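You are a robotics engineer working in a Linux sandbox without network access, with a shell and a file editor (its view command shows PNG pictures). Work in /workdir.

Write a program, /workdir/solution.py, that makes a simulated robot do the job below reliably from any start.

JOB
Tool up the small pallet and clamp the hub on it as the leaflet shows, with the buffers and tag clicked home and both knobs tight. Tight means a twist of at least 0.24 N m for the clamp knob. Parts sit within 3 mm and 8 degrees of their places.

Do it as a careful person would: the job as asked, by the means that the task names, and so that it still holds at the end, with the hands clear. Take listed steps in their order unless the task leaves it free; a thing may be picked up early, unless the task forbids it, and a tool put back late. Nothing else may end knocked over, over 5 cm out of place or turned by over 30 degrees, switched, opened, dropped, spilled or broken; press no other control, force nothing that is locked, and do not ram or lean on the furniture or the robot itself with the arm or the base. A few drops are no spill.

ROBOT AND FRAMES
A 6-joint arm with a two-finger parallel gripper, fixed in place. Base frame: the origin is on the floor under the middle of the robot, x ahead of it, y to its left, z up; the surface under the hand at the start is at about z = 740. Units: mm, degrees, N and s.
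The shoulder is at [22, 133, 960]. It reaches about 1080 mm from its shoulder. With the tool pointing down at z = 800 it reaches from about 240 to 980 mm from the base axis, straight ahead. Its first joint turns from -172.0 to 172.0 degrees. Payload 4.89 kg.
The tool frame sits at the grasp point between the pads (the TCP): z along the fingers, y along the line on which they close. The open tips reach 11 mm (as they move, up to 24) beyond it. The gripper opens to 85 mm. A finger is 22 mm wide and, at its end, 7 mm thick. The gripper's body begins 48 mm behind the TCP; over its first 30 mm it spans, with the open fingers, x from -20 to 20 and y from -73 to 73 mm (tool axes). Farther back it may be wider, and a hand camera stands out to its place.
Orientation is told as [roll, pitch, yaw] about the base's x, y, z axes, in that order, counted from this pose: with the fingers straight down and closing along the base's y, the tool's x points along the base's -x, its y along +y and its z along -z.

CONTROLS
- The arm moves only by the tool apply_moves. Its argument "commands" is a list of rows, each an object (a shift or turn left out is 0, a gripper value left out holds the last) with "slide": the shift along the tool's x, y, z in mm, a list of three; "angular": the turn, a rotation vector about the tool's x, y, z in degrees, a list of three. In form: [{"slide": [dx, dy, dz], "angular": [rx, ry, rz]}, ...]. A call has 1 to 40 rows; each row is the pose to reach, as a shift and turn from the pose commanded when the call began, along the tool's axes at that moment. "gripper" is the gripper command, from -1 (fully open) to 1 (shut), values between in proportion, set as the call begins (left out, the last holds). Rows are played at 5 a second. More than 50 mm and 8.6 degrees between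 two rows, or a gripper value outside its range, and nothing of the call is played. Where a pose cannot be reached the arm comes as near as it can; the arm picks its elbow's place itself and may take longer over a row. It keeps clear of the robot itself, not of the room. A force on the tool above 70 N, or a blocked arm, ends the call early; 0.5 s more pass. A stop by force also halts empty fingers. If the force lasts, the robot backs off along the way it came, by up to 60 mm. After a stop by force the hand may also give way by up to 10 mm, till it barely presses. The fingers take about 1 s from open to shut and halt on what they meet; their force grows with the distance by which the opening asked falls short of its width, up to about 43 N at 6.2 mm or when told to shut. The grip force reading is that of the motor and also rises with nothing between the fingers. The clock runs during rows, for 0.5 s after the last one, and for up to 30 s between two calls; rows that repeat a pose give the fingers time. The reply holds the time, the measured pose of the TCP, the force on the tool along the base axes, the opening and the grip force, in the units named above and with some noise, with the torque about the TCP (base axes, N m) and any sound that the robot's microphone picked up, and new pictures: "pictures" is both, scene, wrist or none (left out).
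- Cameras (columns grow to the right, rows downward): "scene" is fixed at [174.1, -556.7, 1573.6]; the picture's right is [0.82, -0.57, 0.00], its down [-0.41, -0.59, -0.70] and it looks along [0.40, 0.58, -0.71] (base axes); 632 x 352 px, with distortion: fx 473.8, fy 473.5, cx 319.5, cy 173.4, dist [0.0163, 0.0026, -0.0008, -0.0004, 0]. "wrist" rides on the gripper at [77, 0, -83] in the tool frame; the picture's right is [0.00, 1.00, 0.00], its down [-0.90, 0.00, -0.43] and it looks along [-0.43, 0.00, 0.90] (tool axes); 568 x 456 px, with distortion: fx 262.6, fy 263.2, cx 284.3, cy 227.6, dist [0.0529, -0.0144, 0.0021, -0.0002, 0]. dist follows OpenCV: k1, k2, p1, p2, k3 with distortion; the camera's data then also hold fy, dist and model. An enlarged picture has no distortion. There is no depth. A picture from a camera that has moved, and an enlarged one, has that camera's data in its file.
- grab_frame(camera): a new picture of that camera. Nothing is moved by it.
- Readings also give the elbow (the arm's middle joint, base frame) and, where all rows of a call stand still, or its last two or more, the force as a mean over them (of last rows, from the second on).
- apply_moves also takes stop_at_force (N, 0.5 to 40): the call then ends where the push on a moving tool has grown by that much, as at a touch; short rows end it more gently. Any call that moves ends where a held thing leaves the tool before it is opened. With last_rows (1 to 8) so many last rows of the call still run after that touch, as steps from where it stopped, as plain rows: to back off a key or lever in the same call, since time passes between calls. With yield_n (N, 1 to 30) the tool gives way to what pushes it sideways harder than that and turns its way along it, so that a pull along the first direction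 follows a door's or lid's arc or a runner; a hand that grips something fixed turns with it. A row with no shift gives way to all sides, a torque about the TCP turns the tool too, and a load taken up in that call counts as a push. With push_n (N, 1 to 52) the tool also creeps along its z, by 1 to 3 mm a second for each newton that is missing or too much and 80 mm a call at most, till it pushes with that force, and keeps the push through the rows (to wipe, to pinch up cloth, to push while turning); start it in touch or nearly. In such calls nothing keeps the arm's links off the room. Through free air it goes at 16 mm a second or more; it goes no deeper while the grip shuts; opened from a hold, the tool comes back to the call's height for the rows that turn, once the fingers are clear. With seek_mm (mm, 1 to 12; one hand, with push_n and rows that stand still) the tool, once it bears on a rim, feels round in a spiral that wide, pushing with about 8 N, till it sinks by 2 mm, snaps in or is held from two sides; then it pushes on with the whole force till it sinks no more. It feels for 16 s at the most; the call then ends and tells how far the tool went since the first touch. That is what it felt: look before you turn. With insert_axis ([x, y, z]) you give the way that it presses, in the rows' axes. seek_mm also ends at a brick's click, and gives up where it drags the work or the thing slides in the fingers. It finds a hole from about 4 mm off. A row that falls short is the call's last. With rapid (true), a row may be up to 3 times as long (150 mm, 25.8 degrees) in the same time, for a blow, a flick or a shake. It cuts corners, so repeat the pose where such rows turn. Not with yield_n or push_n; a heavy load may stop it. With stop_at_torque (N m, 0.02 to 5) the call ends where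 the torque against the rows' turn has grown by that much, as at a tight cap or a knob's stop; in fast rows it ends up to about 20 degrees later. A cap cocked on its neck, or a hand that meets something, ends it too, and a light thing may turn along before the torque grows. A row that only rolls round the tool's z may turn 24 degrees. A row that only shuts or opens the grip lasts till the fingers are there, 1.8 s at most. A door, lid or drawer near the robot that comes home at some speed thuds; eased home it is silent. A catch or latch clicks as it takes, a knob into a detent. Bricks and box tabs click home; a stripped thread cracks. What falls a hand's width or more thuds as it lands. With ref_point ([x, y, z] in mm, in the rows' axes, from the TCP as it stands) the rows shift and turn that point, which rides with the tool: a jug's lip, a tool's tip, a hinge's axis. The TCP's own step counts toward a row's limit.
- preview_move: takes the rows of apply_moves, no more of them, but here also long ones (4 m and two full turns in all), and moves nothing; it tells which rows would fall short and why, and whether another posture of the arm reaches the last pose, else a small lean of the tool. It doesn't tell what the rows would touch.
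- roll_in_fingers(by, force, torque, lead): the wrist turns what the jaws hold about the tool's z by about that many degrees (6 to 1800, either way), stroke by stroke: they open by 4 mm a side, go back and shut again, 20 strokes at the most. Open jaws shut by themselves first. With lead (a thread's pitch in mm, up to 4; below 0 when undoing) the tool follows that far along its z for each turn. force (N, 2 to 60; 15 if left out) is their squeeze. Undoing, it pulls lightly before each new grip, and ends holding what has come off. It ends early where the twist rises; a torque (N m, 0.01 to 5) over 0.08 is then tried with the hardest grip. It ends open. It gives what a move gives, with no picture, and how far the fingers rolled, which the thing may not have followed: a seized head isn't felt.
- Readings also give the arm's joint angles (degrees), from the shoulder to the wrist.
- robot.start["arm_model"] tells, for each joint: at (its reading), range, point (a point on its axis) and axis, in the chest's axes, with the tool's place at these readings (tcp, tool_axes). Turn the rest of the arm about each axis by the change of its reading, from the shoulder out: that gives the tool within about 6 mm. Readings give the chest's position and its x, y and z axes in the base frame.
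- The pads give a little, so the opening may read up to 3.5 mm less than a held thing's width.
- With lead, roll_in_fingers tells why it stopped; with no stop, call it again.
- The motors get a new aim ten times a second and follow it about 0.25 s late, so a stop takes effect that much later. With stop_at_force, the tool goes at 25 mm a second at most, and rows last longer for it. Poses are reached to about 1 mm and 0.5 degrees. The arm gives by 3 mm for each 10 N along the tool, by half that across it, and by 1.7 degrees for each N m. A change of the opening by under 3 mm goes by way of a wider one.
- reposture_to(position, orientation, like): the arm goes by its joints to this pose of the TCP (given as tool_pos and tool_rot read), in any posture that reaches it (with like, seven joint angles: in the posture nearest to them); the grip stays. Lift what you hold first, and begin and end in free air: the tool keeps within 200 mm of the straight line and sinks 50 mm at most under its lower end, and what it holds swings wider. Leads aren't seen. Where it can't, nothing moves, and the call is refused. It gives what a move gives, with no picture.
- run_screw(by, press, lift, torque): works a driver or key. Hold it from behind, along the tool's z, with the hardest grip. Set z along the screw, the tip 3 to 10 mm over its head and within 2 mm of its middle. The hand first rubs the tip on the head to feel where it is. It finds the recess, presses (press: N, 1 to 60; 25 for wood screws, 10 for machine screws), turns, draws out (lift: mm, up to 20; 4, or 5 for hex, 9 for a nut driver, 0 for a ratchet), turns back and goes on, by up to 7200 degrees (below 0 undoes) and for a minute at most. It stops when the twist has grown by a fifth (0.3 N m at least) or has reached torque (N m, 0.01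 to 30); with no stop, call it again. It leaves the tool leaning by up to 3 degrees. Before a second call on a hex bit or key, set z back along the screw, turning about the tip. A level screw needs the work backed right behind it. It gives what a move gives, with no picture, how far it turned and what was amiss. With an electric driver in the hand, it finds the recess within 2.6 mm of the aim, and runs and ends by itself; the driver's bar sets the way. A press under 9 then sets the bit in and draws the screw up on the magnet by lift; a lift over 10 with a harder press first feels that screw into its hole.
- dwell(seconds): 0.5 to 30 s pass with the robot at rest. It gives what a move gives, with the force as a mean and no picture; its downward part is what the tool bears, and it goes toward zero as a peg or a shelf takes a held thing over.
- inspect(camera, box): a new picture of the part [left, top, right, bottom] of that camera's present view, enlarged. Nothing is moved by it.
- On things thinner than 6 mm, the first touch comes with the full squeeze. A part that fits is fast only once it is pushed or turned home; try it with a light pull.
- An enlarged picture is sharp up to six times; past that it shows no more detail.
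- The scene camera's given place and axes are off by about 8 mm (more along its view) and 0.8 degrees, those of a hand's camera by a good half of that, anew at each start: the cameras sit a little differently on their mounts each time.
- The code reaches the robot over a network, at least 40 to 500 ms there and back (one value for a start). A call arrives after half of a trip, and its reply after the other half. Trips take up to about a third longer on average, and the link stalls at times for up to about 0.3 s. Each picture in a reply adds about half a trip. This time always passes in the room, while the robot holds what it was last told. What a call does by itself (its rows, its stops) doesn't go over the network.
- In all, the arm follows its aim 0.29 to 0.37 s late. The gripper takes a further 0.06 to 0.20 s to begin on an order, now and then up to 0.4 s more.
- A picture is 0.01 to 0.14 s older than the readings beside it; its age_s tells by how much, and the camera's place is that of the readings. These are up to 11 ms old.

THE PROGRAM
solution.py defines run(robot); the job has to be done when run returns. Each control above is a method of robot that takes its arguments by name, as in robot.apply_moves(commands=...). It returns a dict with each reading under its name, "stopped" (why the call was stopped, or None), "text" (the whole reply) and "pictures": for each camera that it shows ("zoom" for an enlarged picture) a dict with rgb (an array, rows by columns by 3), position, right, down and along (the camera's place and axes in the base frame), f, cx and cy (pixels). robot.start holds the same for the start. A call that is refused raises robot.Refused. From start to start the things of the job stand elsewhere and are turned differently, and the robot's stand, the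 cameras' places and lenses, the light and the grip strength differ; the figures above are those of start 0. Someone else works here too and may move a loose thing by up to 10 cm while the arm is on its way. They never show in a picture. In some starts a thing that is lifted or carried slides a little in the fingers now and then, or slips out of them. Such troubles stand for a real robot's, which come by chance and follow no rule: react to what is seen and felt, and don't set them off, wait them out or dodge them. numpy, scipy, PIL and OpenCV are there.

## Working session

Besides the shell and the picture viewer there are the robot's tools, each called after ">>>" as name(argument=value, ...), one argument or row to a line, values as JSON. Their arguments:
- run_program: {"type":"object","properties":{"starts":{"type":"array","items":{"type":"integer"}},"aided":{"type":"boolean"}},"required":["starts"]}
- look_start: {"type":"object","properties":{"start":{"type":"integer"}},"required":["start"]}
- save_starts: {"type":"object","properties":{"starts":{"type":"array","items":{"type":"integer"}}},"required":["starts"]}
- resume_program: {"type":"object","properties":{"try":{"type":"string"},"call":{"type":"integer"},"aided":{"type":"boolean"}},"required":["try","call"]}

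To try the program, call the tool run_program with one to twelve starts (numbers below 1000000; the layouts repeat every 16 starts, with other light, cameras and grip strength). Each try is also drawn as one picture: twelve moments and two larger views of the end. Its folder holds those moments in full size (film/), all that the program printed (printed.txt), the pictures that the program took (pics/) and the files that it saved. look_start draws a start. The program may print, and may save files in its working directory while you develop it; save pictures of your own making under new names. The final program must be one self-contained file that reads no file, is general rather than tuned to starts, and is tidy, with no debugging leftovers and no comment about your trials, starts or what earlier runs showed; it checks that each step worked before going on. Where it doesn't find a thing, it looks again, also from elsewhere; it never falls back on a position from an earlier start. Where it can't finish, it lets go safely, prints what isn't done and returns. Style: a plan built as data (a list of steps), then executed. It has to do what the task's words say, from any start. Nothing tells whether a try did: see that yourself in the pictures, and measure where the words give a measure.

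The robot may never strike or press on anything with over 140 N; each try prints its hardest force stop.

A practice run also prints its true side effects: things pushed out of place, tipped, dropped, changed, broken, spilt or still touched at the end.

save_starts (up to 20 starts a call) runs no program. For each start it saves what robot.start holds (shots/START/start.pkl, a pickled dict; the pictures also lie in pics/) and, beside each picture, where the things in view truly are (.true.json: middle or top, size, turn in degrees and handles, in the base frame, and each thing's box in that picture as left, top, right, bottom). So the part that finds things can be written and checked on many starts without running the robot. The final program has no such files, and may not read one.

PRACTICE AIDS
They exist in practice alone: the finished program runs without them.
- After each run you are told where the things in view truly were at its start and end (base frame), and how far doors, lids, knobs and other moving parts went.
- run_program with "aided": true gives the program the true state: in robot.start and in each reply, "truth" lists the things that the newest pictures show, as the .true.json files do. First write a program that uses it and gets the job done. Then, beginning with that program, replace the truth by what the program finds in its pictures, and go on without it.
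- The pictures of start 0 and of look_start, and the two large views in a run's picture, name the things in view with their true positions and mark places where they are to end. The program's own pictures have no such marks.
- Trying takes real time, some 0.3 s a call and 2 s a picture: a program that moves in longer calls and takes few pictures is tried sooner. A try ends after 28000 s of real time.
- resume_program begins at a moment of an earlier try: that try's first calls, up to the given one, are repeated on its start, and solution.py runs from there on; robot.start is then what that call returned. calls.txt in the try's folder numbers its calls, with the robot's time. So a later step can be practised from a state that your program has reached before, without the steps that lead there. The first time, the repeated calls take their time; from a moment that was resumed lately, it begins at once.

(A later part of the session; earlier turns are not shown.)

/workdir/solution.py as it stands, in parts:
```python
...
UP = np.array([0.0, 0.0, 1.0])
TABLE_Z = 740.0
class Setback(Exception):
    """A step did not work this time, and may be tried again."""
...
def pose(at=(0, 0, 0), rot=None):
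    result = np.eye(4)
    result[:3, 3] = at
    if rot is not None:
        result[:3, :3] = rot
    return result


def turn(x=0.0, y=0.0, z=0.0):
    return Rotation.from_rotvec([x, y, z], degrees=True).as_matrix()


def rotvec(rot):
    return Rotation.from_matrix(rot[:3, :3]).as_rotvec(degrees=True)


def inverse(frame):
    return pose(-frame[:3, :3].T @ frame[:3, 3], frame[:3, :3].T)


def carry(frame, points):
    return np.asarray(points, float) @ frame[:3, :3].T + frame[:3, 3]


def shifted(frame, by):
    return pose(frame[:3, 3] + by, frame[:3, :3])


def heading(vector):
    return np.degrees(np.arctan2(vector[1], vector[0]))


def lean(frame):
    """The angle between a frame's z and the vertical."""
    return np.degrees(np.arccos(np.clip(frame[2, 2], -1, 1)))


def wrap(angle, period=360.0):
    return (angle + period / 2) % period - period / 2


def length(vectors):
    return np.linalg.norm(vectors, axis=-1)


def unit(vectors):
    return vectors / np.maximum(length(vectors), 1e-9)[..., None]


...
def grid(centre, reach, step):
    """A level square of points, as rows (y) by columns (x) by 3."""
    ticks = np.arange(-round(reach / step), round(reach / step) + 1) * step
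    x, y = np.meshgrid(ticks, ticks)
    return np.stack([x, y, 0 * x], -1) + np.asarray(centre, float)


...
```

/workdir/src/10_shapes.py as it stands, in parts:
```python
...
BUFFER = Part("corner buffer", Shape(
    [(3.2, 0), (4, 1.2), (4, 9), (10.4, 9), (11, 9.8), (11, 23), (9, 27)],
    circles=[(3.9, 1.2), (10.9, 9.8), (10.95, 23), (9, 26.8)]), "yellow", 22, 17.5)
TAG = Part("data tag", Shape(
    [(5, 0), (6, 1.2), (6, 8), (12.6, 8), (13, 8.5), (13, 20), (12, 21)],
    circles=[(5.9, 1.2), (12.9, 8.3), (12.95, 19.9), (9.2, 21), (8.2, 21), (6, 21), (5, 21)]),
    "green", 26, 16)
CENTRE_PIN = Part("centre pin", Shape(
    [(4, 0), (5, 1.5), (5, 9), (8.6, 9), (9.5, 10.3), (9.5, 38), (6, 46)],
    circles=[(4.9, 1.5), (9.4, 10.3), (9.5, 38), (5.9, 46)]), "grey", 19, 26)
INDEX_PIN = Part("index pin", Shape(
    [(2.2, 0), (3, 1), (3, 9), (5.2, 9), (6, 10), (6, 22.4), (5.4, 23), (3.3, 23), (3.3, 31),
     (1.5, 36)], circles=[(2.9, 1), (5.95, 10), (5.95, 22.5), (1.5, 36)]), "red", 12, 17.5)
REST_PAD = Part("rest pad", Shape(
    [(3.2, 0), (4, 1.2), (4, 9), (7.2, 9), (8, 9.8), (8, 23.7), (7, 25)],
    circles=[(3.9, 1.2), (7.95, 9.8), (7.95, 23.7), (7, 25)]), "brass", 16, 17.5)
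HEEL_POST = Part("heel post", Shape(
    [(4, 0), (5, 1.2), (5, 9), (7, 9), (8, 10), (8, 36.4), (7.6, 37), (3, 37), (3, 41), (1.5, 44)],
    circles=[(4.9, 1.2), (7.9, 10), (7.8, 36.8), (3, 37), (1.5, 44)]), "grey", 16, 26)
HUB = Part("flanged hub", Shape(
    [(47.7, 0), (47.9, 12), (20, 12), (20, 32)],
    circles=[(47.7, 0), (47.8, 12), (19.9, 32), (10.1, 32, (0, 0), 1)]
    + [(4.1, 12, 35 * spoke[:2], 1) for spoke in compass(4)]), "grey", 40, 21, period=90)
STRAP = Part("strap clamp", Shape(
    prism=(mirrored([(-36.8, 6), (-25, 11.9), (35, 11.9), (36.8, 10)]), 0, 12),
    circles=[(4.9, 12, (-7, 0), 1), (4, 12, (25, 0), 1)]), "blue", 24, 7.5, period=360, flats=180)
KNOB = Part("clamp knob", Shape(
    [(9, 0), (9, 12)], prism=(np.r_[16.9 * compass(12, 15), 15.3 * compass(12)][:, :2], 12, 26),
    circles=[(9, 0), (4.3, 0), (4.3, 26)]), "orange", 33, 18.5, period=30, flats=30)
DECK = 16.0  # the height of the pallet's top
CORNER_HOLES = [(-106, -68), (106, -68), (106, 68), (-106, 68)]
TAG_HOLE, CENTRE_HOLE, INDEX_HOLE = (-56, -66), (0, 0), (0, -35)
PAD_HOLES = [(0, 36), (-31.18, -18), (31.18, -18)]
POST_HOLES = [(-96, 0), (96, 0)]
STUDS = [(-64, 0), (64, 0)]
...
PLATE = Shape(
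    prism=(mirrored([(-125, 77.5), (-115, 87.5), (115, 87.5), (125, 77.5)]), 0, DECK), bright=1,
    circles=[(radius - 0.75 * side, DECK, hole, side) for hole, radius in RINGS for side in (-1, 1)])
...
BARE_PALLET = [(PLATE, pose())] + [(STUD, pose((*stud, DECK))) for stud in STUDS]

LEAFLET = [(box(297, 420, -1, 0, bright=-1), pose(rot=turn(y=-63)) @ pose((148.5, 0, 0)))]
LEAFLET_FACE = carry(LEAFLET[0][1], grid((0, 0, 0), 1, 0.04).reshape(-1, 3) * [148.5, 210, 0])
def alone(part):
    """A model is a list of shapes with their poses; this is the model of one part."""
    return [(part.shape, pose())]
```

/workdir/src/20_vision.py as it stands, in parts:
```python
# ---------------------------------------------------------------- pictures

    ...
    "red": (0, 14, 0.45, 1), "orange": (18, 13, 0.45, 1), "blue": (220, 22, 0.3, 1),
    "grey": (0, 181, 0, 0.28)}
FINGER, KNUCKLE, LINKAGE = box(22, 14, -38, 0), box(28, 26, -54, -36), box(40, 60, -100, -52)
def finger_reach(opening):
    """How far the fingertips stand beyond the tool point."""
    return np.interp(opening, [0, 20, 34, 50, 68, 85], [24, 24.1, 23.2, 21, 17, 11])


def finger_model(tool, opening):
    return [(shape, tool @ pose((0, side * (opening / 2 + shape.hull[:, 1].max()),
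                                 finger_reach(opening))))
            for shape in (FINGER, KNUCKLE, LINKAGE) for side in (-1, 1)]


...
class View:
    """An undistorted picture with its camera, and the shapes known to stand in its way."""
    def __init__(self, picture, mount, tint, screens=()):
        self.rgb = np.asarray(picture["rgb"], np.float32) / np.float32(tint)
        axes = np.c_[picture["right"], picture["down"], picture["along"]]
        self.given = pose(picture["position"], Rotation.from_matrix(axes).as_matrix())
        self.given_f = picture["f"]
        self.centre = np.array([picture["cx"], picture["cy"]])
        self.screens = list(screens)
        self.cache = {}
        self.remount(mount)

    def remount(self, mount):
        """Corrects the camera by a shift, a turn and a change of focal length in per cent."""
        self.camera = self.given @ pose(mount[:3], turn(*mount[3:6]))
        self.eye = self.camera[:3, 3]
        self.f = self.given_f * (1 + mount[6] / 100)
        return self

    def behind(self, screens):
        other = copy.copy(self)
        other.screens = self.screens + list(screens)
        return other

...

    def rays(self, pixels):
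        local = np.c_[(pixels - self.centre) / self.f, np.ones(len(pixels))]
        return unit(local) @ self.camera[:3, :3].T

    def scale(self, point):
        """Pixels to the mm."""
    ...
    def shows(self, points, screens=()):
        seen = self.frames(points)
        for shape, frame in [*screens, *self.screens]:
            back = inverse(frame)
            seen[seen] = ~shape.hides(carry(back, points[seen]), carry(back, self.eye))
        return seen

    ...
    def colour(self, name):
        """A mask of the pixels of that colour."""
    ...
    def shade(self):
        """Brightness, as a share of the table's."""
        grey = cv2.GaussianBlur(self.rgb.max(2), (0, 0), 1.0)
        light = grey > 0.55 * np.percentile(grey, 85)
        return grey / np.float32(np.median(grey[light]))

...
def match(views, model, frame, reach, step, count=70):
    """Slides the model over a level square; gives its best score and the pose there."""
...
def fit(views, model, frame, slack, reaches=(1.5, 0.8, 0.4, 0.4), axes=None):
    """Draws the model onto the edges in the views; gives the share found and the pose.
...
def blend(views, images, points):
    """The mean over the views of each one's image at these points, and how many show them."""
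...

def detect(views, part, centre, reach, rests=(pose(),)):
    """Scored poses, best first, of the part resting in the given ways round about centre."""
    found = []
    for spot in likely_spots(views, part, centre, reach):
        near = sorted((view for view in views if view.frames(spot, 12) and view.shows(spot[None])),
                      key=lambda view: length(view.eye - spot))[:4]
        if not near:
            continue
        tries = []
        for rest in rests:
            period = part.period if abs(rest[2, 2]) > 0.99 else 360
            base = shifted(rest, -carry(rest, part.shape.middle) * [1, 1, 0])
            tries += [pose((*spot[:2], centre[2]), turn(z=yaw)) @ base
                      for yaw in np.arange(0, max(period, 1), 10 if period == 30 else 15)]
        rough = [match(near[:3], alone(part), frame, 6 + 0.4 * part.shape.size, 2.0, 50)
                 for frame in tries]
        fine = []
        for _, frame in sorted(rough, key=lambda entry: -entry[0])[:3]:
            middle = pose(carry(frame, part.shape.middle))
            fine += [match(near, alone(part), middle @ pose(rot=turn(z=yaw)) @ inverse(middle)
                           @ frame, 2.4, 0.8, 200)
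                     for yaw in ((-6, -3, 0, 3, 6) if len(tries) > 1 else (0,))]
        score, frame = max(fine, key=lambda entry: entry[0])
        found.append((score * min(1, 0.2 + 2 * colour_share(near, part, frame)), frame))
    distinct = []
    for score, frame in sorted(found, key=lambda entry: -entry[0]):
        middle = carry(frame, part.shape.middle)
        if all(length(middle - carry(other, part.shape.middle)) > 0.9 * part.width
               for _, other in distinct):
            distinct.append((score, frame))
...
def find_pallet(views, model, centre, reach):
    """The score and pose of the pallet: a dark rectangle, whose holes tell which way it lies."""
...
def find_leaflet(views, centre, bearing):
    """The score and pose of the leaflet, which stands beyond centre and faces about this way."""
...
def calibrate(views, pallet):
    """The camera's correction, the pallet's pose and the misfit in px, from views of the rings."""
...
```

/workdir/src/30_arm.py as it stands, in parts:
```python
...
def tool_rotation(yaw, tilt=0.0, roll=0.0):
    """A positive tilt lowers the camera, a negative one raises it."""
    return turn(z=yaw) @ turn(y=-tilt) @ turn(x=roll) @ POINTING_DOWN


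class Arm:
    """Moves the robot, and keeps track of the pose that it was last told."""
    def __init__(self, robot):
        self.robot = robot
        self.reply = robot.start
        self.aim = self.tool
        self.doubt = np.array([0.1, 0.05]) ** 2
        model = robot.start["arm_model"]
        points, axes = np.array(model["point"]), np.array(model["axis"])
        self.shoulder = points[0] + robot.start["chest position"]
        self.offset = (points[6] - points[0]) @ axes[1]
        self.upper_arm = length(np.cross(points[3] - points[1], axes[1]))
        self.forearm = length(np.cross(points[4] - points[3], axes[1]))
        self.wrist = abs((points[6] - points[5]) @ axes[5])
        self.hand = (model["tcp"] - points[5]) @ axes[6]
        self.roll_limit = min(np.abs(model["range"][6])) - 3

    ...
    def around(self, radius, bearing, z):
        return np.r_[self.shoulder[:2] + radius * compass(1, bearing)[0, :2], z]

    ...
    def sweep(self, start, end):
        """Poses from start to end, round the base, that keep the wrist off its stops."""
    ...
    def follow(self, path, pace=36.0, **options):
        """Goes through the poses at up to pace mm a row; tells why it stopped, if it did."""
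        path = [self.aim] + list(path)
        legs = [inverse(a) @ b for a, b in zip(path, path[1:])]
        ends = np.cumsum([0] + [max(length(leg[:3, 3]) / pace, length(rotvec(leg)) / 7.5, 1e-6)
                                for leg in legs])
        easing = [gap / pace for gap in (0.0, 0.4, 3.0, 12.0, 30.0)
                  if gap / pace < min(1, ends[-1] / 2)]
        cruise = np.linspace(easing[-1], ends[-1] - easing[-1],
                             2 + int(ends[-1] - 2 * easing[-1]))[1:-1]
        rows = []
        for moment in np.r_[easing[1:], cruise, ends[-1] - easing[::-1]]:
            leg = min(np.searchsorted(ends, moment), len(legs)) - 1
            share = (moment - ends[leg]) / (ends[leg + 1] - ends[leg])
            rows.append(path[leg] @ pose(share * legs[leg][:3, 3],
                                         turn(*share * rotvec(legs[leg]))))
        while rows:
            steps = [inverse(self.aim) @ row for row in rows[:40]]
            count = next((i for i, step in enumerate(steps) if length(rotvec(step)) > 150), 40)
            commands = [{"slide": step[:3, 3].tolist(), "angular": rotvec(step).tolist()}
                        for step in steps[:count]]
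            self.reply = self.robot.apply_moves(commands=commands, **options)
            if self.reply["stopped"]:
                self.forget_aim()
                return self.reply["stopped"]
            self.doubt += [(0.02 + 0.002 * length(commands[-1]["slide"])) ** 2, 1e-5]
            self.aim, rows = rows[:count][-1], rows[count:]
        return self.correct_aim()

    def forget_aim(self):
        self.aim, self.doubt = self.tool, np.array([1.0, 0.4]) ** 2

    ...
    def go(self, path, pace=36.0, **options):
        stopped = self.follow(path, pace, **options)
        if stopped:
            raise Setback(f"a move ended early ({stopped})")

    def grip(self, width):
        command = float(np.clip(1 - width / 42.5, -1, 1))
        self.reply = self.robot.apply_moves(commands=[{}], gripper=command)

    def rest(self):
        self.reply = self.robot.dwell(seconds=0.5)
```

View /workdir/pics/m.png

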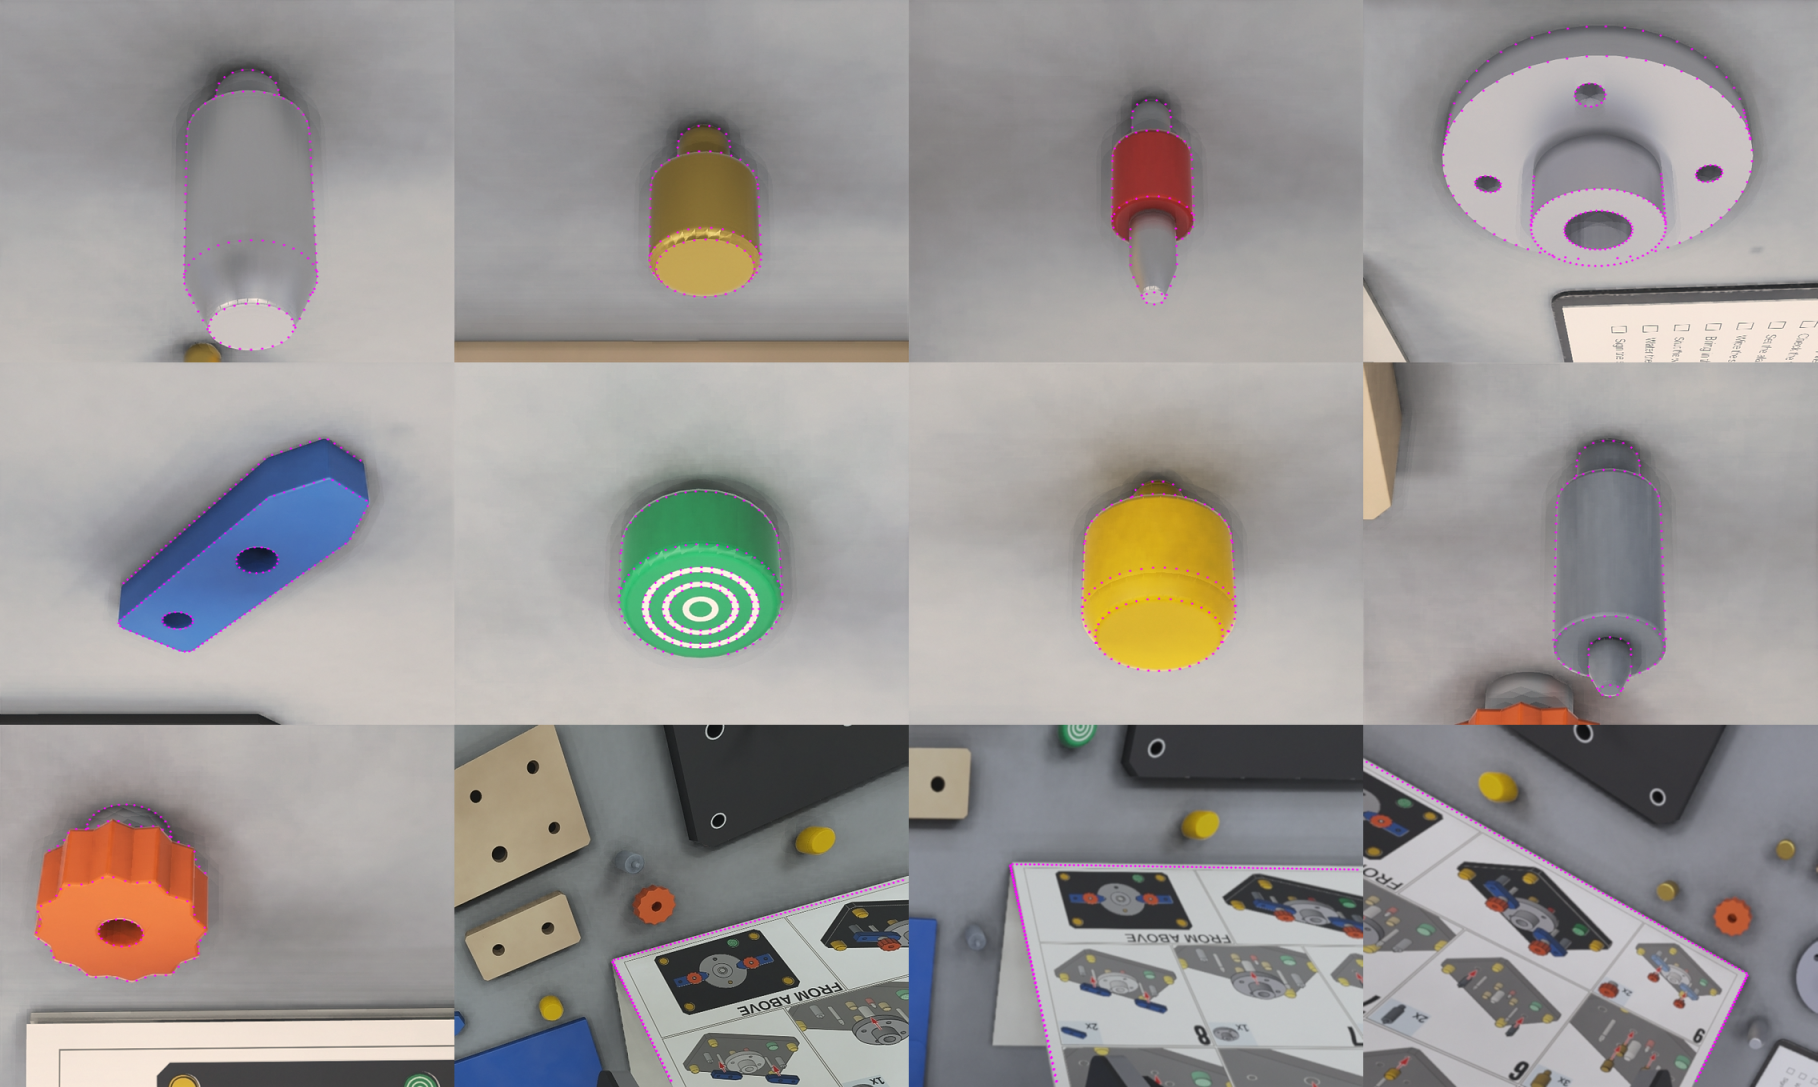

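```bash
cd /workdir; sed -i 's/turn(y=-63)/turn(y=-62)/' src/10_shapes.py
cat > src/40_bench.py <<'E'
# ---------------------------------------------------------------- the bench

def hand_balls(opening):
    """Balls (x, y, z, radius) in the tool frame that cover the gripper and its camera."""
    half, tip = opening / 2, finger_reach(opening)
    balls = [(0, y, -68, 21) for y in (-50, -25, 0, 25, 50)]
    balls += [(0, 0, -100, 42), (0, 0, -130, 42), (83, 0, -96, 31), (55, 0, -115, 24)]
    for side in (-1, 1):
        balls += [(x, side * (half + 3.5), tip - back, 3.5)
                  for x in (-8, -4, 0, 4, 8) for back in (3.5, 8, 14, 20, 27, 34)]
        for x in (-4, 4):
            balls += [(x, side * (half + 9), tip - back, 5) for back in (13, 20, 27, 34)]
            balls += [(x, side * (half + 13), tip - 47, 12)]
            balls += [(x, side * y, z, 15)
                      for y, z in np.linspace((half + 22, tip - 56), (55, -64), 3)]
    return np.array(balls, float)


@dataclass(eq=False)
class Sighting:
    part: Part
    frame: np.ndarray
    score: float

    @property
    def middle(self):
        return carry(self.frame, self.part.shape.middle)


class Bench:
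    """What is known of the table: where things are, and how to move among them."""

    def __init__(self, robot, parts):
        self.arm = Arm(robot)
        self.wanted = list(parts)
        self.lens = robot.start["pictures"]["wrist"]
        self.mount, self.tint = np.zeros(7), np.ones(3)
        self.camera_in_tool = inverse(self.arm.tool) @ View(self.lens, self.mount, self.tint).given
        scene = robot.start["pictures"]["scene"]
        self.centre = (scene["position"]
                       + scene["along"] * (TABLE_Z - scene["position"][2]) / scene["along"][2])
        self.table = TABLE_Z
        self.pallet = self.leaflet = None
        self.assembly = list(BARE_PALLET)
        self.clutter = self.boards = np.zeros((0, 3))
        self.loose = []
        self.held = None  # a Sighting in the tool frame

    def on_table(self, point):
        return np.r_[point[:2], self.table]

    def picture(self, box_):
        reply = self.arm.robot.inspect(camera="wrist", box=[int(round(edge)) for edge in box_])
        view = View(reply["pictures"]["zoom"], self.mount, self.tint)
        view.tool = view.given @ inverse(self.camera_in_tool)
        view.screens = finger_model(view.tool, self.arm.opening)
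        return view

    def look(self, point, radius):
        """An enlarged picture of what lies within radius of the point."""
        height, width = self.lens["rgb"].shape[:2]
        camera = self.arm.tool @ self.camera_in_tool @ pose(self.mount[:3], turn(*self.mount[3:6]))
        local = carry(inverse(camera), point)
        middle = [self.lens["cx"], self.lens["cy"]] + self.lens["f"] * local[:2] / local[2]
        half = np.clip(self.lens["f"] * radius / local[2], height / 12, height / 2.1)
        half = np.array([half * width / height, half])
        middle = np.clip(middle, half, [width, height] - half)
        return self.picture([*(middle - half), *(middle + half)])

    def look_wide(self):
        """Two pictures that cover the camera's view beyond the fingertips."""
        height, width = self.lens["rgb"].shape[:2]
        return [self.picture([left, 0.1 * height, left + width / 2, 0.6 * height])
                for left in (0, width / 2)]

    def fixtures(self):
        placed = [(self.assembly, self.pallet), (LEAFLET, self.leaflet)]
        return [(shape, frame @ place) for model, frame in placed if frame is not None
                for shape, place in model]

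    def obstacles(self, without=None):
        points = [self.clutter, [(0, 0, 0)]]
        points += [carry(other.frame, other.part.shape.skin)
                   for other in self.loose if other is not without]
        if self.pallet is not None:
            points += [carry(self.pallet @ place, shape.skin) for shape, place in self.assembly]
        if self.leaflet is not None:
            points.append(carry(self.leaflet, LEAFLET_FACE))
        return cKDTree(np.vstack(points), balanced_tree=False, compact_nodes=False)

    def clearance(self, tool, balls, obstacles, enough=20.0):
        """The gap that the arm and these balls on the tool leave; -inf out of reach."""
        posture = self.arm.posture(tool)
        if posture is None:
            return -np.inf
        balls = np.vstack([np.c_[carry(tool, balls[:, :3]), balls[:, 3]], posture[1]])
        bulky = balls[:, 3] > 6
        gaps = [enough, np.min(balls[bulky, 2] - balls[bulky, 3]) - self.table]
        for group in (balls[bulky], balls[~bulky]):
            distances = obstacles.query(group[:, :3], distance_upper_bound=enough + group[:, 3].max())
            gaps.append(np.min(distances[0] - group[:, 3]))
        return min(gaps)

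    def moving_balls(self):
        balls = hand_balls(self.arm.opening)
        if self.held:
            points = carry(self.held.frame, self.held.part.shape.skin)
            points = points[::max(1, len(points) // 150)]
            balls = np.vstack([balls, np.c_[points, np.ones(len(points))]])
        return balls

    def waypoint(self, tool, z, radius):
        """The pose raised to z and drawn in to radius, or as far as the arm's reach demands."""
        at = tool[:3, 3]
        for drawn in np.arange(min(radius, self.arm.radius(at)), 300, -10):
            result = pose(self.arm.around(drawn, self.arm.bearing(at), max(z, at[2])), tool[:3, :3])
            if self.arm.posture(result):
                return result
        return tool

    def travel(self, goal):
        """Goes to the goal by the shortest route that clears what is known to be in the way."""
        arm, balls, obstacles = self.arm, self.moving_balls(), self.obstacles()
        ends = [self.clearance(end, balls, obstacles) for end in (arm.aim, goal)]
        if ends[1] < 0:
            raise Setback("the place is out of reach")
        needed = [min(15.0, max(gap, -10) - 1.5) for gap in ends]
        for z, radius in [(z, radius) for z in (0, 110, 150, 200, 270, 340)
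                          for radius in (np.inf, 800, 650)]:
            z = max(z + self.table, min(arm.aim[2, 3], goal[2, 3]))
            stops = [arm.aim, self.waypoint(arm.aim, z, np.inf), self.waypoint(arm.aim, z, radius),
                     self.waypoint(goal, z, radius), self.waypoint(goal, z, np.inf), goal]
            path = [tool for a, b in zip(stops, stops[1:]) if not np.allclose(a, b)
                    for tool in arm.sweep(a, b)] or [goal]
            if all(self.clearance(tool, balls, obstacles)
                   >= min(15.0, *(gap + 0.2 * length(tool[:2, 3] - end[:2, 3])
                                  for gap, end in zip(needed, (arm.aim, goal))))
                   for tool in path):
                return arm.go(path)
        raise Setback("no clear route was found")

    def visit(self, choices):
        """Goes to the first of these poses that is in reach and well clear; tells if there was one."""
        balls, obstacles = self.moving_balls(), self.obstacles()
        goal = next((tool for tool in choices if self.clearance(tool, balls, obstacles) > 15), None)
        if goal is not None:
            self.travel(goal)
        return goal is not None

    def viewpoints(self, point, offsets, rotations=()):
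        """Tool poses that have the point at one of these places in the tool frame."""
        bearing = self.arm.bearing(point)
        spares = [tool_rotation(bearing + spin, tilt) for spin, tilt in
                  ((0, 0), (60, 0), (-60, 0), (150, 0), (-160, 0), (0, 15), (0, 30), (0, 42))]
        return [pose(point - rotation @ offset, rotation)
                for group in (rotations, spares) for offset in offsets for rotation in group]

    def scan(self, spread):
        """Pictures of the whole table, from three arcs round the base."""
        arm, views = self.arm, []
        arm.grip(85)
        middle = arm.bearing(self.centre)
        for radius, turns in ((440, (-42, 0, 42)), (630, (48, 16, -16, -48)),
                              (820, (-50, -30, -10, 10, 30, 50))):
            for bearing in middle + spread * np.array(turns):
                if self.visit([pose(arm.around(radius, bearing, TABLE_Z + 315),
                                    tool_rotation(bearing))]):
                    views += self.look_wide()
        return views

    def scan_near(self, point):
        """Pictures of the surroundings of the point, from several sides."""
        views = []
        if not self.held:
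            self.arm.grip(85)
        for ahead, aside in ((-70, -80), (-70, 80), (50, 0)):
            if self.visit(self.viewpoints(point, [(ahead, aside, 290), (ahead, aside, 230)])):
                views += self.look_wide()
        if not views:
            raise Setback("the place cannot be seen")
        return views

    def calibrate_camera(self):
        views, deck = [], carry(self.pallet, DECK * UP)
        for spin, tilt, offset in ((0, 0, (40, 90, 170)), (0, 0, (40, -90, 170)),
                                   (-100, 15, (20, 0, 190)), (0, -15, (30, 0, 150)),
                                   (80, 0, (20, 0, 230)), (150, 0, (10, 0, 170))):
            rotation = tool_rotation(self.arm.bearing(deck) + spin, tilt)
            if self.visit([pose(deck - rotation @ offset + rise * UP, rotation) for rise in (0, 70)]):
                views.append(self.look(deck, 140))
        if len(views) < 4:
            raise Setback("the pallet cannot be seen from enough sides")
        mount, pallet, misfit = calibrate(views, self.pallet)
        if misfit > 0.6:
            raise Setback("the camera could not be calibrated on the pallet")
        self.mount, self.table = mount, pallet[2, 3]
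        self.pallet = pose(pallet[:3, 3], turn(z=heading(pallet[:3, 0])))

    def map_clutter(self, views):
        """Marks what is large and not of the table's colour as an obstacle."""
        def patches(masks, height, width):
            points = grid(self.on_table(self.centre) + height * UP, 750, 3.0)
            found = np.uint8(blend(views, masks, points)[0] > 0.6)
            brush = cv2.getStructuringElement(cv2.MORPH_ELLIPSE, (width // 3,) * 2)
            _, labels, stats, _ = cv2.connectedComponentsWithStats(
                cv2.morphologyEx(found, cv2.MORPH_OPEN, brush))
            points = points[(labels > 0) & (stats[labels, cv2.CC_STAT_AREA] * 9 > 2600)]
            beyond = np.abs(carry(inverse(self.pallet), points)) - PLATE.hull.max(0)
            return points[beyond[:, :2].max(1) > 0.5 * height]

        self.boards = patches([view.colour("wood") for view in views], 18, 15)
        dark = patches([np.float32(view.shade() < 0.5) for view in views], 50, 15)
        flat = patches([view.colour("blue") for view in views], 4, 45)
        self.clutter = np.vstack([flat, self.boards, self.boards - 7 * UP, self.boards - 14 * UP]
                                 + [dark - drop * UP for drop in range(0, 50, 10)])

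    def floors(self, point):
        """The heights at which something may rest here."""
        beyond = (np.abs(carry(inverse(self.pallet), point)) - PLATE.hull.max(0))[:2].max()
        off_board = np.min(length(self.boards[:, :2] - point[:2]), initial=np.inf)
        heights = [DECK] * int(beyond < 5) + [0] * int(beyond > -10) + [8, 18] * int(off_board < 5)
        return self.table + np.array(heights, float)

    def take_stock(self, views, centre, reach, fallen=None):
        """Renews the list of loose parts round about centre; the fallen kind may lie in any way."""
        views = [view.behind(self.fixtures()[1:]) for view in views]
        centre = self.on_table(centre)
        self.loose = [old for old in self.loose if np.abs(old.middle - centre)[:2].max() > reach - 10
                      or not any(view.shows(carry(old.frame, old.part.shape.hull)).all()
                                 for view in views)]
        found = []
        for part in dict.fromkeys(self.wanted):
            rests = [pose()] + part.shape.lies * (part is fallen)
            found += [Sighting(part, frame, score) for score, frame in
                      detect(views, part, centre, reach, rests, self.floors) if score > 0.25]
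        fitted = [carry(self.pallet @ place, shape.middle) for shape, place in self.assembly[1:]]
        kept = []
        for new in sorted(found + self.loose, key=lambda sighting: -sighting.score):
            if (all(length(new.middle - other.middle) > 0.5 * (new.part.width + other.part.width)
                    for other in kept) and length(new.middle - fitted).min() > 9
                    and sum(other.part is new.part for other in kept) < self.wanted.count(new.part)):
                kept.append(new)
        self.loose = kept

    def survey(self, spread=1.0, fallen=None):
        """Looks over the whole table, and calibrates the camera if that is still to do."""
        views = self.scan(spread)
        if self.leaflet is None or not self.mount.any():
            pixels = np.vstack([view.rgb[::8, ::8].reshape(-1, 3) for view in views]) + 1
            cast = np.median(pixels / pixels.mean(1, keepdims=True), 0)
            self.tint = self.tint * cast
            for view in views:
                view.rgb /= cast
            score, pallet = find_pallet(views, self.assembly, self.on_table(self.centre), 600)
            if score < 0.4:
                raise Setback("the pallet was not found")
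            self.pallet, self.centre = pallet, self.on_table(pallet[:3, 3])
            self.leaflet = find_leaflet(views, self.centre, self.arm.bearing(self.centre))[1]
            self.calibrate_camera()
            for view in views:
                view.remount(self.mount)
            self.leaflet = find_leaflet(views, self.centre, self.arm.bearing(self.centre))[1]
        self.map_clutter([view.behind(self.fixtures()[1:]) for view in views])
        self.loose = []
        self.take_stock(views, self.centre, 750, fallen)

    def past_held(self, view):
        """The view, with the part in the hand as a screen."""
        return view.behind([(self.held.part.shape, view.tool @ self.held.frame)] if self.held else [])

    def track_pallet(self, views):
        """Renews the pallet's pose; if it is not where it was, finds it again and gives way."""
        views = [self.past_held(view) for view in views]
        score, frame = match(views[-1:], self.assembly, self.pallet, 8, 1.0, 900)
        share, frame = fit(views, self.assembly, frame, (3, 3, 0.7, 0, 0, 2), (3, 1.5, 0.8, 0.4, 0.4))
        if min(match([view], self.assembly, frame, 1, 1.0, 900)[0] for view in views) > 0.4:
            self.pallet = frame
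            return
        centre = self.on_table(self.pallet[:3, 3])
        views = [self.past_held(view) for view in self.scan_near(centre)]
        score, frame = find_pallet(views, self.assembly, centre, 350)
        if score > 0.35:
            self.pallet = frame
        raise Setback("the pallet was not where it had been")


E
python3 - <<'E'
s=open('/workdir/src/20_vision.py').read()
s=s.replace('''"grey": (0, 181, 0, 0.28)}''','''"grey": (0, 181, 0, 0.28), "wood": (42, 22, 0.2, 1)}''')
s=s.replace("def detect(views, part, centre, reach, rests=(pose(),)):","def detect(views, part, centre, reach, rests, floors):")
s=s.replace('''            tries += [pose((*spot[:2], centre[2]), turn(z=yaw)) @ base
''','''            tries += [pose((*spot[:2], floor), turn(z=yaw)) @ base for floor in floors(spot)
''')
s=s.replace("(-6, -3, 0, 3, 6) if len(tries) > 1 else (0,))]","(-6, -3, 0, 3, 6) if part.period or abs(frame[2, 2]) < 0.99\n                                 else (0,))]")
s=s.replace('''        self.cache = {}
''','''        self.tool = None
        self.cache = {}
''')
s=s.replace('''    def rays(self, pixels):
        local = np.c_[(pixels - self.centre) / self.f, np.ones(len(pixels))]
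        return unit(local) @ self.camera[:3, :3].T

''','')
open('/workdir/src/20_vision.py','w').write(s)
E
cat > src/50_fitter.py <<'E'
# ---------------------------------------------------------------- handling

TILTS = (-62, 28)  # how far the tool can tilt close to the table
SPARE = 12.0       # how much wider than a part the fingers open


@dataclass(frozen=True)
class Step:
    part: Part
    at: tuple            # on the pallet
    level: float         # of the part's foot over the pallet's top, when it is home
    travel: float        # from the first touch to home
    finish: str = "rest"
    yaw: float = 0.0

    @property
    def place(self):
        return pose((*self.at, DECK + self.level), turn(z=self.yaw))


def is_upright(frame):
    return lean(frame) < 5


def grip_width(part, in_tool):
    if part is STRAP:
        return np.ptp(carry(in_tool, part.shape.hull)[:, 1])
    return part.width


class Fitter:
    """Picks parts up and fits them to the pallet."""

    def __init__(self, bench):
        self.bench, self.arm = bench, bench.arm
        self.seen_in_hand = None

    # -- finding and picking

    def grasp(self, sighting, yaw, tilt):
        """The tool pose that holds the part, with the fingertips just clear of its floor."""
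        part, frame = sighting.part, sighting.frame
        rotation = tool_rotation(yaw, tilt)
        reach = finger_reach(grip_width(part, pose(rot=rotation.T) @ frame))
        waist = carry(frame, part.waist * UP)
        floor = carry(frame, part.shape.hull)[:, 2].min()
        tips = waist + (5 if is_upright(frame) and not tilt else 7) * rotation[:, 2]
        tips[2] = max(tips[2], floor + 1.8 + 11 * abs(rotation[2, 0]))
        return pose(tips - reach * rotation[:, 2], rotation)

    def placings(self, step, in_tool):
        """The tool poses, in the pallet's frame, that put a part so held into its place."""
        return [step.place @ pose(rot=turn(z=yaw)) @ inverse(in_tool)
                for yaw in np.arange(0, 360, step.part.period or 10)]

    def merit(self, tool, balls, obstacles):
        """How good a pose is: clear of things, with the wrist near the middle of its range."""
        gap = self.bench.clearance(tool, balls, obstacles, 12.0)
        if gap < 0.5:
            return -np.inf
        return min(gap, 6) + 0.3 * gap - 0.008 * abs(self.arm.posture(tool)[0])

    def next_rest(self, part, in_tool):
        """The most upright way to set down a part so held: its lean, and the tool's tilt."""
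        in_hand = heading([-in_tool[2, 2], in_tool[0, 2]])
        for rest in sorted([0.0] + [lean(lie) for lie in part.shape.lies]):
            for tilt in (wrap(rest - in_hand), wrap(-rest - in_hand)):
                if TILTS[0] - 6 <= tilt <= TILTS[1] + 6:
                    return rest, tilt
        return 180.0, 0.0

    def choose_grasp(self, step, sighting):
        """The best yaw and tilt, and whether the part can go straight to its place from there."""
        part, frame, bench = sighting.part, sighting.frame, self.bench
        obstacles = bench.obstacles(without=sighting)
        if abs(frame[2, 2]) < 0.99:
            yaws = heading(frame[:3, 2]) + np.array([0, 180])
        else:
            yaws = heading(frame[:3, 0]) + np.arange(0, 360, part.flats or 10)
        choices = []
        for tilts in ([0], range(TILTS[0], 46, 5)):
            for yaw, tilt in ((yaw, tilt) for yaw in yaws for tilt in tilts):
                tool = self.grasp(sighting, yaw, tilt)
                in_tool = inverse(tool) @ frame
                width = grip_width(part, in_tool)
                balls = hand_balls(min(width + SPARE, 85))
                merit = self.merit(tool, balls, obstacles)
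                for near in (tool @ pose((0, 0, -20)), tool @ pose((0, 0, -55)),
                             shifted(tool, 15 * UP)):
                    merit = merit if np.isinf(merit) else min(merit, self.merit(near, balls, obstacles))
                if np.isinf(merit):
                    continue
                direct = is_upright(frame) and not tilt and width < part.width + 5
                if direct and part.period > 45:
                    onward = max(self.merit(bench.pallet @ placing, balls, obstacles)
                                 for placing in self.placings(step, in_tool))
                    direct = np.isfinite(onward)
                    merit += 0.3 * (onward - 9) if direct else 0
                rest, down = self.next_rest(part, in_tool)
                merit -= 3 * (not direct) + 0.2 * rest + 0.02 * (width - part.width)
                merit -= sum(2.5 * max(angle / limit for limit in TILTS) ** 2 for angle in (tilt, down))
                choices.append((merit, yaw, tilt, direct))
            if choices and max(choices)[0] > 3:
                break
        if not choices:
            raise Setback(f"the {part.name} cannot be reached")
        return max(choices)[1:]

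    def best_sighting(self, part, near=None):
        return max((s for s in self.bench.loose if s.part is part
                    and (near is None or length(s.middle - near) < 70)),
                   key=lambda s: s.score, default=None)

    def locate(self, step):
        """Looks at a loose part from close by; searches ever wider if it is not there."""
        bench, part = self.bench, step.part
        sighting = self.best_sighting(part)
        if sighting is None:
            bench.survey(np.random.default_rng(int(self.arm.reply["clock"])).uniform(0.7, 1.25), part)
            raise Setback(f"no {part.name} was in sight")
        middle = sighting.middle
        try:
            rotations = [tool_rotation(*self.choose_grasp(step, sighting)[:2])]
        except Setback:
            rotations = []
        offsets = [(70, 0, 110), (45, 0, 130), (0, 0, 140), (0, 0, 200)]
        self.arm.grip(min(85, 2 * part.shape.size + 20))
        if bench.visit(bench.viewpoints(middle, offsets, rotations)):
            above = bench.look(middle, 55 + part.shape.size)
            bench.take_stock([above], middle, 75, fallen=part)
            found = self.best_sighting(part, middle)
            if found and found is not sighting and found.score > 0.35:
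                return found, above
        bench.loose = [s for s in bench.loose if s.part is not part or length(s.middle - middle) > 30]
        bench.take_stock(bench.scan_near(middle), middle, 220, fallen=part)
        raise Setback(f"the {part.name} was not where it had been seen")

    def settle_at(self, tool, tolerance=0.3):
        """Repeats a small move until the tool stands closely over the pose."""
        for _ in range(5):
            if length(self.arm.tool[:2, 3] - tool[:2, 3]) < tolerance:
                break
            self.arm.go([shifted(tool, 0.5 * UP), tool], pace=5)

    def pick(self, step):
        """Takes a part in the hand; tells whether it is held fit to go straight to its place."""
        bench, arm, part = self.bench, self.arm, step.part
        sighting, above = self.locate(step)
        yaw, tilt, direct = self.choose_grasp(step, sighting)
        tool = self.grasp(sighting, yaw, tilt)
        width = grip_width(part, inverse(tool) @ sighting.frame)
        arm.grip(width + SPARE)
        bench.travel(tool @ pose((0, 0, -50)))

        close = bench.look(sighting.middle, part.shape.size + 6).behind(bench.fixtures()[1:])
        frame = match([close], alone(part), sighting.frame, 4, 0.5, 200)[1]
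        share, frame = fit([above, close], alone(part), frame, (3, 3, 0.8, 0, 0, 3),
                           axes=pose(sighting.middle))
        if match([close], alone(part), frame, 0.5, 0.5, 200)[0] < 0.33:
            raise Setback(f"the {part.name} did not look as it should from close by")
        yaw += rotvec(frame @ inverse(sighting.frame))[2]
        sighting.frame = frame
        tool = self.grasp(sighting, yaw, tilt)
        if arm.follow([tool @ pose((0, 0, -40)), tool], pace=5, stop_at_force=8):
            arm.follow([arm.aim @ pose((0, 0, -50))], pace=10)
            raise Setback(f"the fingers met something on the way to the {part.name}")
        self.settle_at(tool)
        arm.grip(0)
        if abs(arm.opening - width) > 3.5:
            self.let_go(width + SPARE)
            raise Setback(f"the fingers did not close on the {part.name}")

        bench.loose.remove(sighting)
        in_tool = inverse(arm.tool) @ frame
        if part.flats or not is_upright(frame):
            along = in_tool[:3, 0] if abs(frame[2, 2]) > 0.99 else in_tool[:3, 2]
            askew = wrap(heading(arm.tool[:3, :3] @ along) - heading(arm.tool[:3, 1]) + 90,
                         part.flats or 180)
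            in_tool[:3, :3] = arm.tool[:3, :3].T @ turn(z=-askew) @ frame[:3, :3]
        in_tool[1, 3] -= carry(in_tool, part.waist * UP)[1]
        bench.held = Sighting(part, in_tool, sighting.score)
        self.seen_in_hand = self.look_in_hand(in_tool, 1.0)[1]
        arm.go([shifted(arm.aim, 15 * UP)], pace=8)
        return direct

    def look_in_hand(self, expected, reach):
        """The score and the pose in the tool frame of the held part, as the camera sees it."""
        part = self.bench.held.part
        view = self.bench.look(carry(self.arm.tool @ expected, part.shape.middle), part.shape.size + 6)
        frame = match([view], alone(part), view.tool @ expected, reach, 0.5, 200)[1]
        axes = pose(carry(frame, part.waist * UP), view.tool[:3, :3])
        slack = (1.5, 0.3, 0.3 * reach, 0.2, 0.7 * reach, 0.5)
        frame = fit([view], alone(part), frame, slack, axes=axes)[1]
        return match([view], alone(part), frame, 0.5, 0.5, 200)[0], inverse(view.tool) @ frame

    def check_hold(self):
        """Makes sure that the part is still in the hand, and follows it if it has slid."""
        held = self.bench.held
        if not self.still_holding():
            raise Setback(f"the {held.part.name} slipped out of the fingers")
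        score, seen = self.look_in_hand(self.seen_in_hand, 6.0)
        view_line = unit(held.middle - self.bench.camera_in_tool[:3, 3])
        slide = carry(seen, held.part.shape.hull) - carry(self.seen_in_hand, held.part.shape.hull)
        if length(np.cross(slide, view_line)).mean() > 0.3:
            held.frame = seen @ inverse(self.seen_in_hand) @ held.frame
            self.seen_in_hand = seen

    def still_holding(self):
        held = self.bench.held
        return abs(self.arm.opening - grip_width(held.part, held.frame)) < 3.5

    def let_go(self, width):
        """Opens the fingers and draws them back along themselves."""
        self.arm.grip(width)
        self.bench.held = None
        self.arm.follow([self.arm.aim @ pose((0, 0, -45))], pace=8)

    # -- setting down

    def set_down(self):
        """Puts the held part on a free spot of the table, as upright as the hold allows."""
        bench, arm, held = self.bench, self.arm, self.bench.held
        obstacles = bench.obstacles()
        spots = grid(bench.on_table(bench.centre), 500, 20.0).reshape(-1, 3)
        spots = spots[bench.is_bare(spots) & (np.abs(arm.radius(spots) - 620) < 190)]
        room = np.minimum(obstacles.query(spots + 10 * UP, distance_upper_bound=90)[0], 90)
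        spots = spots[np.argsort(0.03 * length(spots - arm.tool[:3, 3]) - room)[:60:2]]
        balls = hand_balls(min(arm.opening + SPARE, 85))

        def standing(spot, yaw):
            rotation = tool_rotation(yaw, self.next_rest(held.part, held.frame)[1])
            hull = carry(held.frame, held.part.shape.hull) @ rotation.T
            return pose(spot - [*(rotation @ held.middle)[:2], hull[:, 2].min()], rotation)

        merit, _, spot, yaw = max(
            (min(self.merit(shifted(standing(spot, yaw), rise * UP), balls, obstacles)
                 for rise in (0, 40)) - 0.1 * rank, (rank, yaw), spot, yaw)
            for rank, spot in enumerate(spots) for yaw in range(0, 360, 20))
        if np.isinf(merit):
            raise Setback(f"there is no room to set the {held.part.name} down")
        bench.travel(shifted(standing(spot, yaw), 25 * UP))
        self.check_hold()
        tool = standing(spot, yaw)
        arm.follow([shifted(tool, 20 * UP), shifted(tool, 4 * UP)], pace=5, stop_at_force=4)
        arm.follow([shifted(arm.aim, -12 * UP)], pace=0.5, stop_at_force=2.5)
        bench.loose.append(Sighting(held.part, arm.tool @ held.frame, 1.0))
        self.let_go(arm.opening + SPARE)

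    # -- fitting

    def bring_over(self, step):
        """Holds the part over its place; gives the tool's pose for when it is home."""
        bench, arm = self.bench, self.arm
        balls, obstacles = hand_balls(arm.opening + 8), bench.obstacles()
        placing = max(self.placings(step, bench.held.frame),
                      key=lambda tool: self.merit(bench.pallet @ tool, balls, obstacles))
        seated = placing @ bench.held.frame
        target = (bench.pallet @ seated)[:3, 3] + step.travel * UP
        rotation = (bench.pallet @ placing)[:3, :3]
        if not bench.visit(bench.viewpoints(target, [(70, 0, 125), (60, 0, 160)], [rotation])):
            raise Setback("the pallet cannot be reached")
        above = bench.look(target, 110)
        bench.track_pallet([above])
        bench.travel(shifted(bench.pallet @ placing, (step.travel + 30) * UP))
        close = bench.look(target, 60 + step.part.shape.size)
        bench.track_pallet([above, close])
        self.check_hold()
        return bench.pallet @ seated @ inverse(bench.held.frame)

    def lower(self, home, force, pace=1.2):
        """Goes down toward home until it bears with this force; gives the height that is left."""
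        self.arm.follow([shifted(home, -(2 + 0.3 * force) * UP)], pace=pace, stop_at_force=force)
        return self.arm.tool[2, 3] - home[2, 3]

    def insert(self, step):
        arm = self.arm
        home = self.bring_over(step)
        entry = shifted(home, (step.travel + 3) * UP)
        arm.sounds.clear()
        if not arm.follow([shifted(entry, 20 * UP), entry], pace=5, stop_at_force=6):
            self.settle_at(entry)
        left = self.lower(home, 6)
        if step.finish == "click" and not arm.sounds and left < step.travel - 3:
            left = self.lower(home, 18)
        if left > (step.travel - 1.5 if step.finish == "screw" else 1.5):
            arm.follow([shifted(entry, 25 * UP)], pace=5)
            raise Setback(f"the {step.part.name} stopped {left:.1f} mm short of its place")
        if step.finish == "click" and not arm.sounds:
            print(f"no click was heard from the {step.part.name}")
        if step.finish == "screw":
            self.tighten()
        self.let_go(step.part.width + 8)

    def tighten(self):
        arm = self.arm
        self.bench.held = None
        for _ in range(3):
            arm.reply = arm.robot.roll_in_fingers(by=1800, force=25, torque=0.35, lead=1.25)
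            arm.forget_aim()
            if arm.reply["stopped"]:
                break

    def verify(self, step):
        """Looks whether the part sits where it should."""
        bench = self.bench
        expected = bench.pallet @ step.place
        view = bench.look(carry(expected, step.part.shape.middle), step.part.shape.size + 45)
        bench.track_pallet([view.behind([(step.part.shape, expected)])])
        view = view.behind(bench.fixtures())
        yaws = np.arange(0, 30, 3) if step.finish == "screw" else [0]
        score, frame = max((match([view], alone(step.part),
                                  bench.pallet @ step.place @ pose(rot=turn(z=yaw)), 5, 0.5, 300)
                            for yaw in yaws), key=lambda entry: entry[0])
        seen = inverse(bench.pallet) @ frame
        if score < 0.3 or length((seen - step.place)[:3, 3]) > 1.8:
            raise Setback(f"the {step.part.name} does not sit in its place")
        bench.assembly.append((step.part.shape, pose(step.place[:3, 3], seen[:3, :3])))
        bench.wanted.remove(step.part)

    def attempt(self, step):
        bench = self.bench
        if bench.held and not self.still_holding():
            bench.held = None
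            here = bench.on_table(self.arm.tool[:3, 3])
            bench.take_stock(bench.scan_near(here), here, 260, fallen=step.part)
        if not bench.held and not self.pick(step):
            self.set_down()
            return False
        self.insert(step)
        self.verify(step)
        return True


E
cat > src/90_plan.py <<'E'
# ---------------------------------------------------------------- the plan

PLAN = (
    [Step(BUFFER, hole, -9, 9, "click") for hole in CORNER_HOLES]
    + [Step(TAG, TAG_HOLE, -8, 8, "click"),
       Step(CENTRE_PIN, CENTRE_HOLE, -9, 9),
       Step(INDEX_PIN, INDEX_HOLE, -9, 9)]
    + [Step(REST_PAD, hole, -9, 9) for hole in PAD_HOLES]
    + [Step(HEEL_POST, hole, -9, 9) for hole in POST_HOLES]
    + [Step(HUB, CENTRE_HOLE, 16, 21)]
    + [Step(STRAP, (71 * side, 0), 28, 21, yaw=90 - 90 * side) for side in (-1, 1)]
    + [Step(KNOB, stud, 40, 9, "screw") for stud in STUDS])


def persist(action, tries):
    for _ in range(tries):
        try:
            if action():
                return True
        except Setback as setback:
            print(f"Setback: {setback}.")
    return False


def run(robot):
    bench = Bench(robot, [step.part for step in PLAN])
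    fitter = Fitter(bench)
    persist(lambda: bench.survey() or True, 2)
    for step in PLAN:
        if not persist(lambda: fitter.attempt(step), 6):
            print("NOT DONE", step.part.name)
            return
    print("ALL DONE")
E
python3 - <<'E'
s=open('/workdir/src/30_arm.py').read()
s=s.replace("self.reply = self.robot.apply_moves(commands=commands, **options)","self.call(\"apply_moves\", commands=commands, **options)")
s=s.replace("self.reply = self.robot.apply_moves(commands=[{}], gripper=command)","self.call(\"apply_moves\", commands=[{}], gripper=command)")
s=s.replace('''    def rest(self):
        self.reply = self.robot.dwell(seconds=0.5)
''','''    def call(self, control, **arguments):
        self.reply = getattr(self.robot, control)(**arguments)
        if self.reply.get("heard"):
            self.sounds.append(str(self.reply["heard"]))
        return self.reply["stopped"]
''')
s=s.replace('''        self.aim = self.tool
        self.doubt = np.array([0.1''','''        self.sounds = []
        self.aim = self.tool
        self.doubt = np.array([0.1''')
open('/workdir/src/30_arm.py','w').write(s)
s=open('/workdir/src/10_shapes.py').read()
s=s.replace("period=360, flats=180","period=360, flats=90")
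open('/workdir/src/10_shapes.py','w').write(s)
s=open('/workdir/src/40_bench.py').read()
s=s.replace('''    def floors(self''','''    def is_bare(self, points):
        """Which points lie within the stretch of table on which things have been seen."""
        hull = ConvexHull(self.occupied[:, :2]).equations
        return (points[:, :2] @ hull[:, :2].T + hull[:, 2]).max(1) < 0

    def floors(self''')
s=s.replace('''        self.take_stock(views, self.centre, 750, fallen)
''','''        self.take_stock(views, self.centre, 750, fallen)
        self.occupied = np.vstack([self.occupied, carry(self.pallet, PLATE.hull)]
                                  + [seen.middle for seen in self.loose if seen.score > 0.4])
''').replace("self.clutter = self.boards = np.zeros","self.clutter = self.boards = self.occupied = np.zeros")
open('/workdir/src/40_bench.py','w').write(s)
E
cat > dev/hooks.py <<'E'


# DEV HOOKS
import time as _time, traceback as _tb, pickle as _pk
np.set_printoptions(suppress=True,linewidth=200,precision=2)
_S={'n':0,'pic':0}
def _fp(T): return f"{T[:3,3].round(1)} lean{lean(T):.1f} yaw{heading(T[:3,0]):.1f}"
def _ft(T): return f"{T[:3,3].round(2)} ax{np.degrees(T[:2,2]).round(1)} yaw{heading(T[:3,0]):.1f}"
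def _wrap(cls,name,after=None,before=None):
    f=getattr(cls,name) if cls else globals()[name]
    def g(*a,**k):
        pre=before(*a,**k) if before else None
        r=f(*a,**k)
        if after: after(r,pre,*a,**k)
        return r
    setattr(cls,name,g) if cls else globals().__setitem__(name,g)
class _R:
    def __init__(s,r): s.r=r; s.start=r.start; s.Refused=r.Refused
    def __getattr__(s,n):
        def g(**k):
            r=getattr(s.r,n)(**k); _S['n']+=1
            if n=='inspect': _S['pic']+=1; print(f"      #{_S['n']} pic{_S['pic']}")
            elif 'tool_pos' in r:
                ex={a:b for a,b in r.items() if a in('heard','fingers rolled','strokes','the tool went since the first touch')}
                print(f"      #{_S['n']} t{r['clock']} {n[:5]} {len(k.get('commands',[]))}",{a:(round(b,2) if isinstance(b,float) else b) for a,b in k.items() if a!='commands'},r['tool_pos'],r['tool_rot'],'F',r['wrist_force'],'Mz',r['moment'][2],'o',r['opening'],(r['stopped'] or '')[:110],ex or '')
            return r
        return g
_wrap(None,'calibrate',lambda r,p,*a:print('  calib',r[0],_fp(r[1]),round(r[2],3)))
_wrap(None,'find_pallet',lambda r,p,*a:print('  find_pallet',round(r[0],2),_fp(r[1])))
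_wrap(None,'find_leaflet',lambda r,p,*a:print('  leaflet',round(r[0],2),_fp(r[1])))
def _m(r,p,*a,**k):
    import sys
    f=sys._getframe(2); 
    while f.f_code.co_name.startswith('<'): f=f.f_back
    if f.f_code.co_name in('pick','verify','track_pallet','examine'): print('     match',f.f_code.co_name,round(r[0],2),(r[1]-a[2])[:3,3])
_wrap(None,'match',_m)
_wrap(Bench,'take_stock',lambda r,p,s,*a,**k:print('  stock','; '.join(f"{x.part.name} {x.score:.2f} {x.middle.round(0)}"+(f" LEAN{lean(x.frame):.0f}" if lean(x.frame)>1 else '') for x in s.loose if x not in p)),lambda s,*a,**k:list(s.loose))
_wrap(Bench,'track_pallet',lambda r,p,s,*a:print('    pallet',_fp(s.pallet)))
_wrap(Fitter,'choose_grasp',lambda r,p,s,st,sg:print('    grasp',np.array(r),'r',round(s.arm.radius(sg.middle))))
_wrap(Fitter,'look_in_hand',lambda r,p,s,e,*a:print('    inhand',round(r[0],2),_ft(r[1]),'exp',_ft(e)))
_wrap(Fitter,'lower',lambda r,p,s,h,*a,**k:print('    lower left',round(r,2),'xy',(s.arm.tool-h)[:2,3],s.arm.sounds))
_wrap(Fitter,'attempt',None,lambda s,st:print(f"== {st.part.name} {st.at} call {_S['n']} t{s.arm.reply['clock']} cpu{_time.process_time():.0f}"))
_wrap(Fitter,'set_down',None,lambda s,*a:print('  set_down',_ft(s.bench.held.frame)))
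_run=run
def run(robot):
    t=_time.time()
    try: _run(_R(robot))
    except Exception: print('CRASH',_tb.format_exc())
    print('\n'*3+' '*2600+f"calls {_S['n']} pics {_S['pic']} cpu {_time.process_time():.0f} real {_time.time()-t:.0f}")
E
cat > build.sh <<'E'
#!/bin/bash
cd /workdir; cat src/*.py > solution.py
if [ "$1" != final ]; then cat dev/hooks.py $@ >> solution.py; fi
python3 -c "import solution"
E
chmod +x build.sh; ./build.sh
```

```text
(no output)
```

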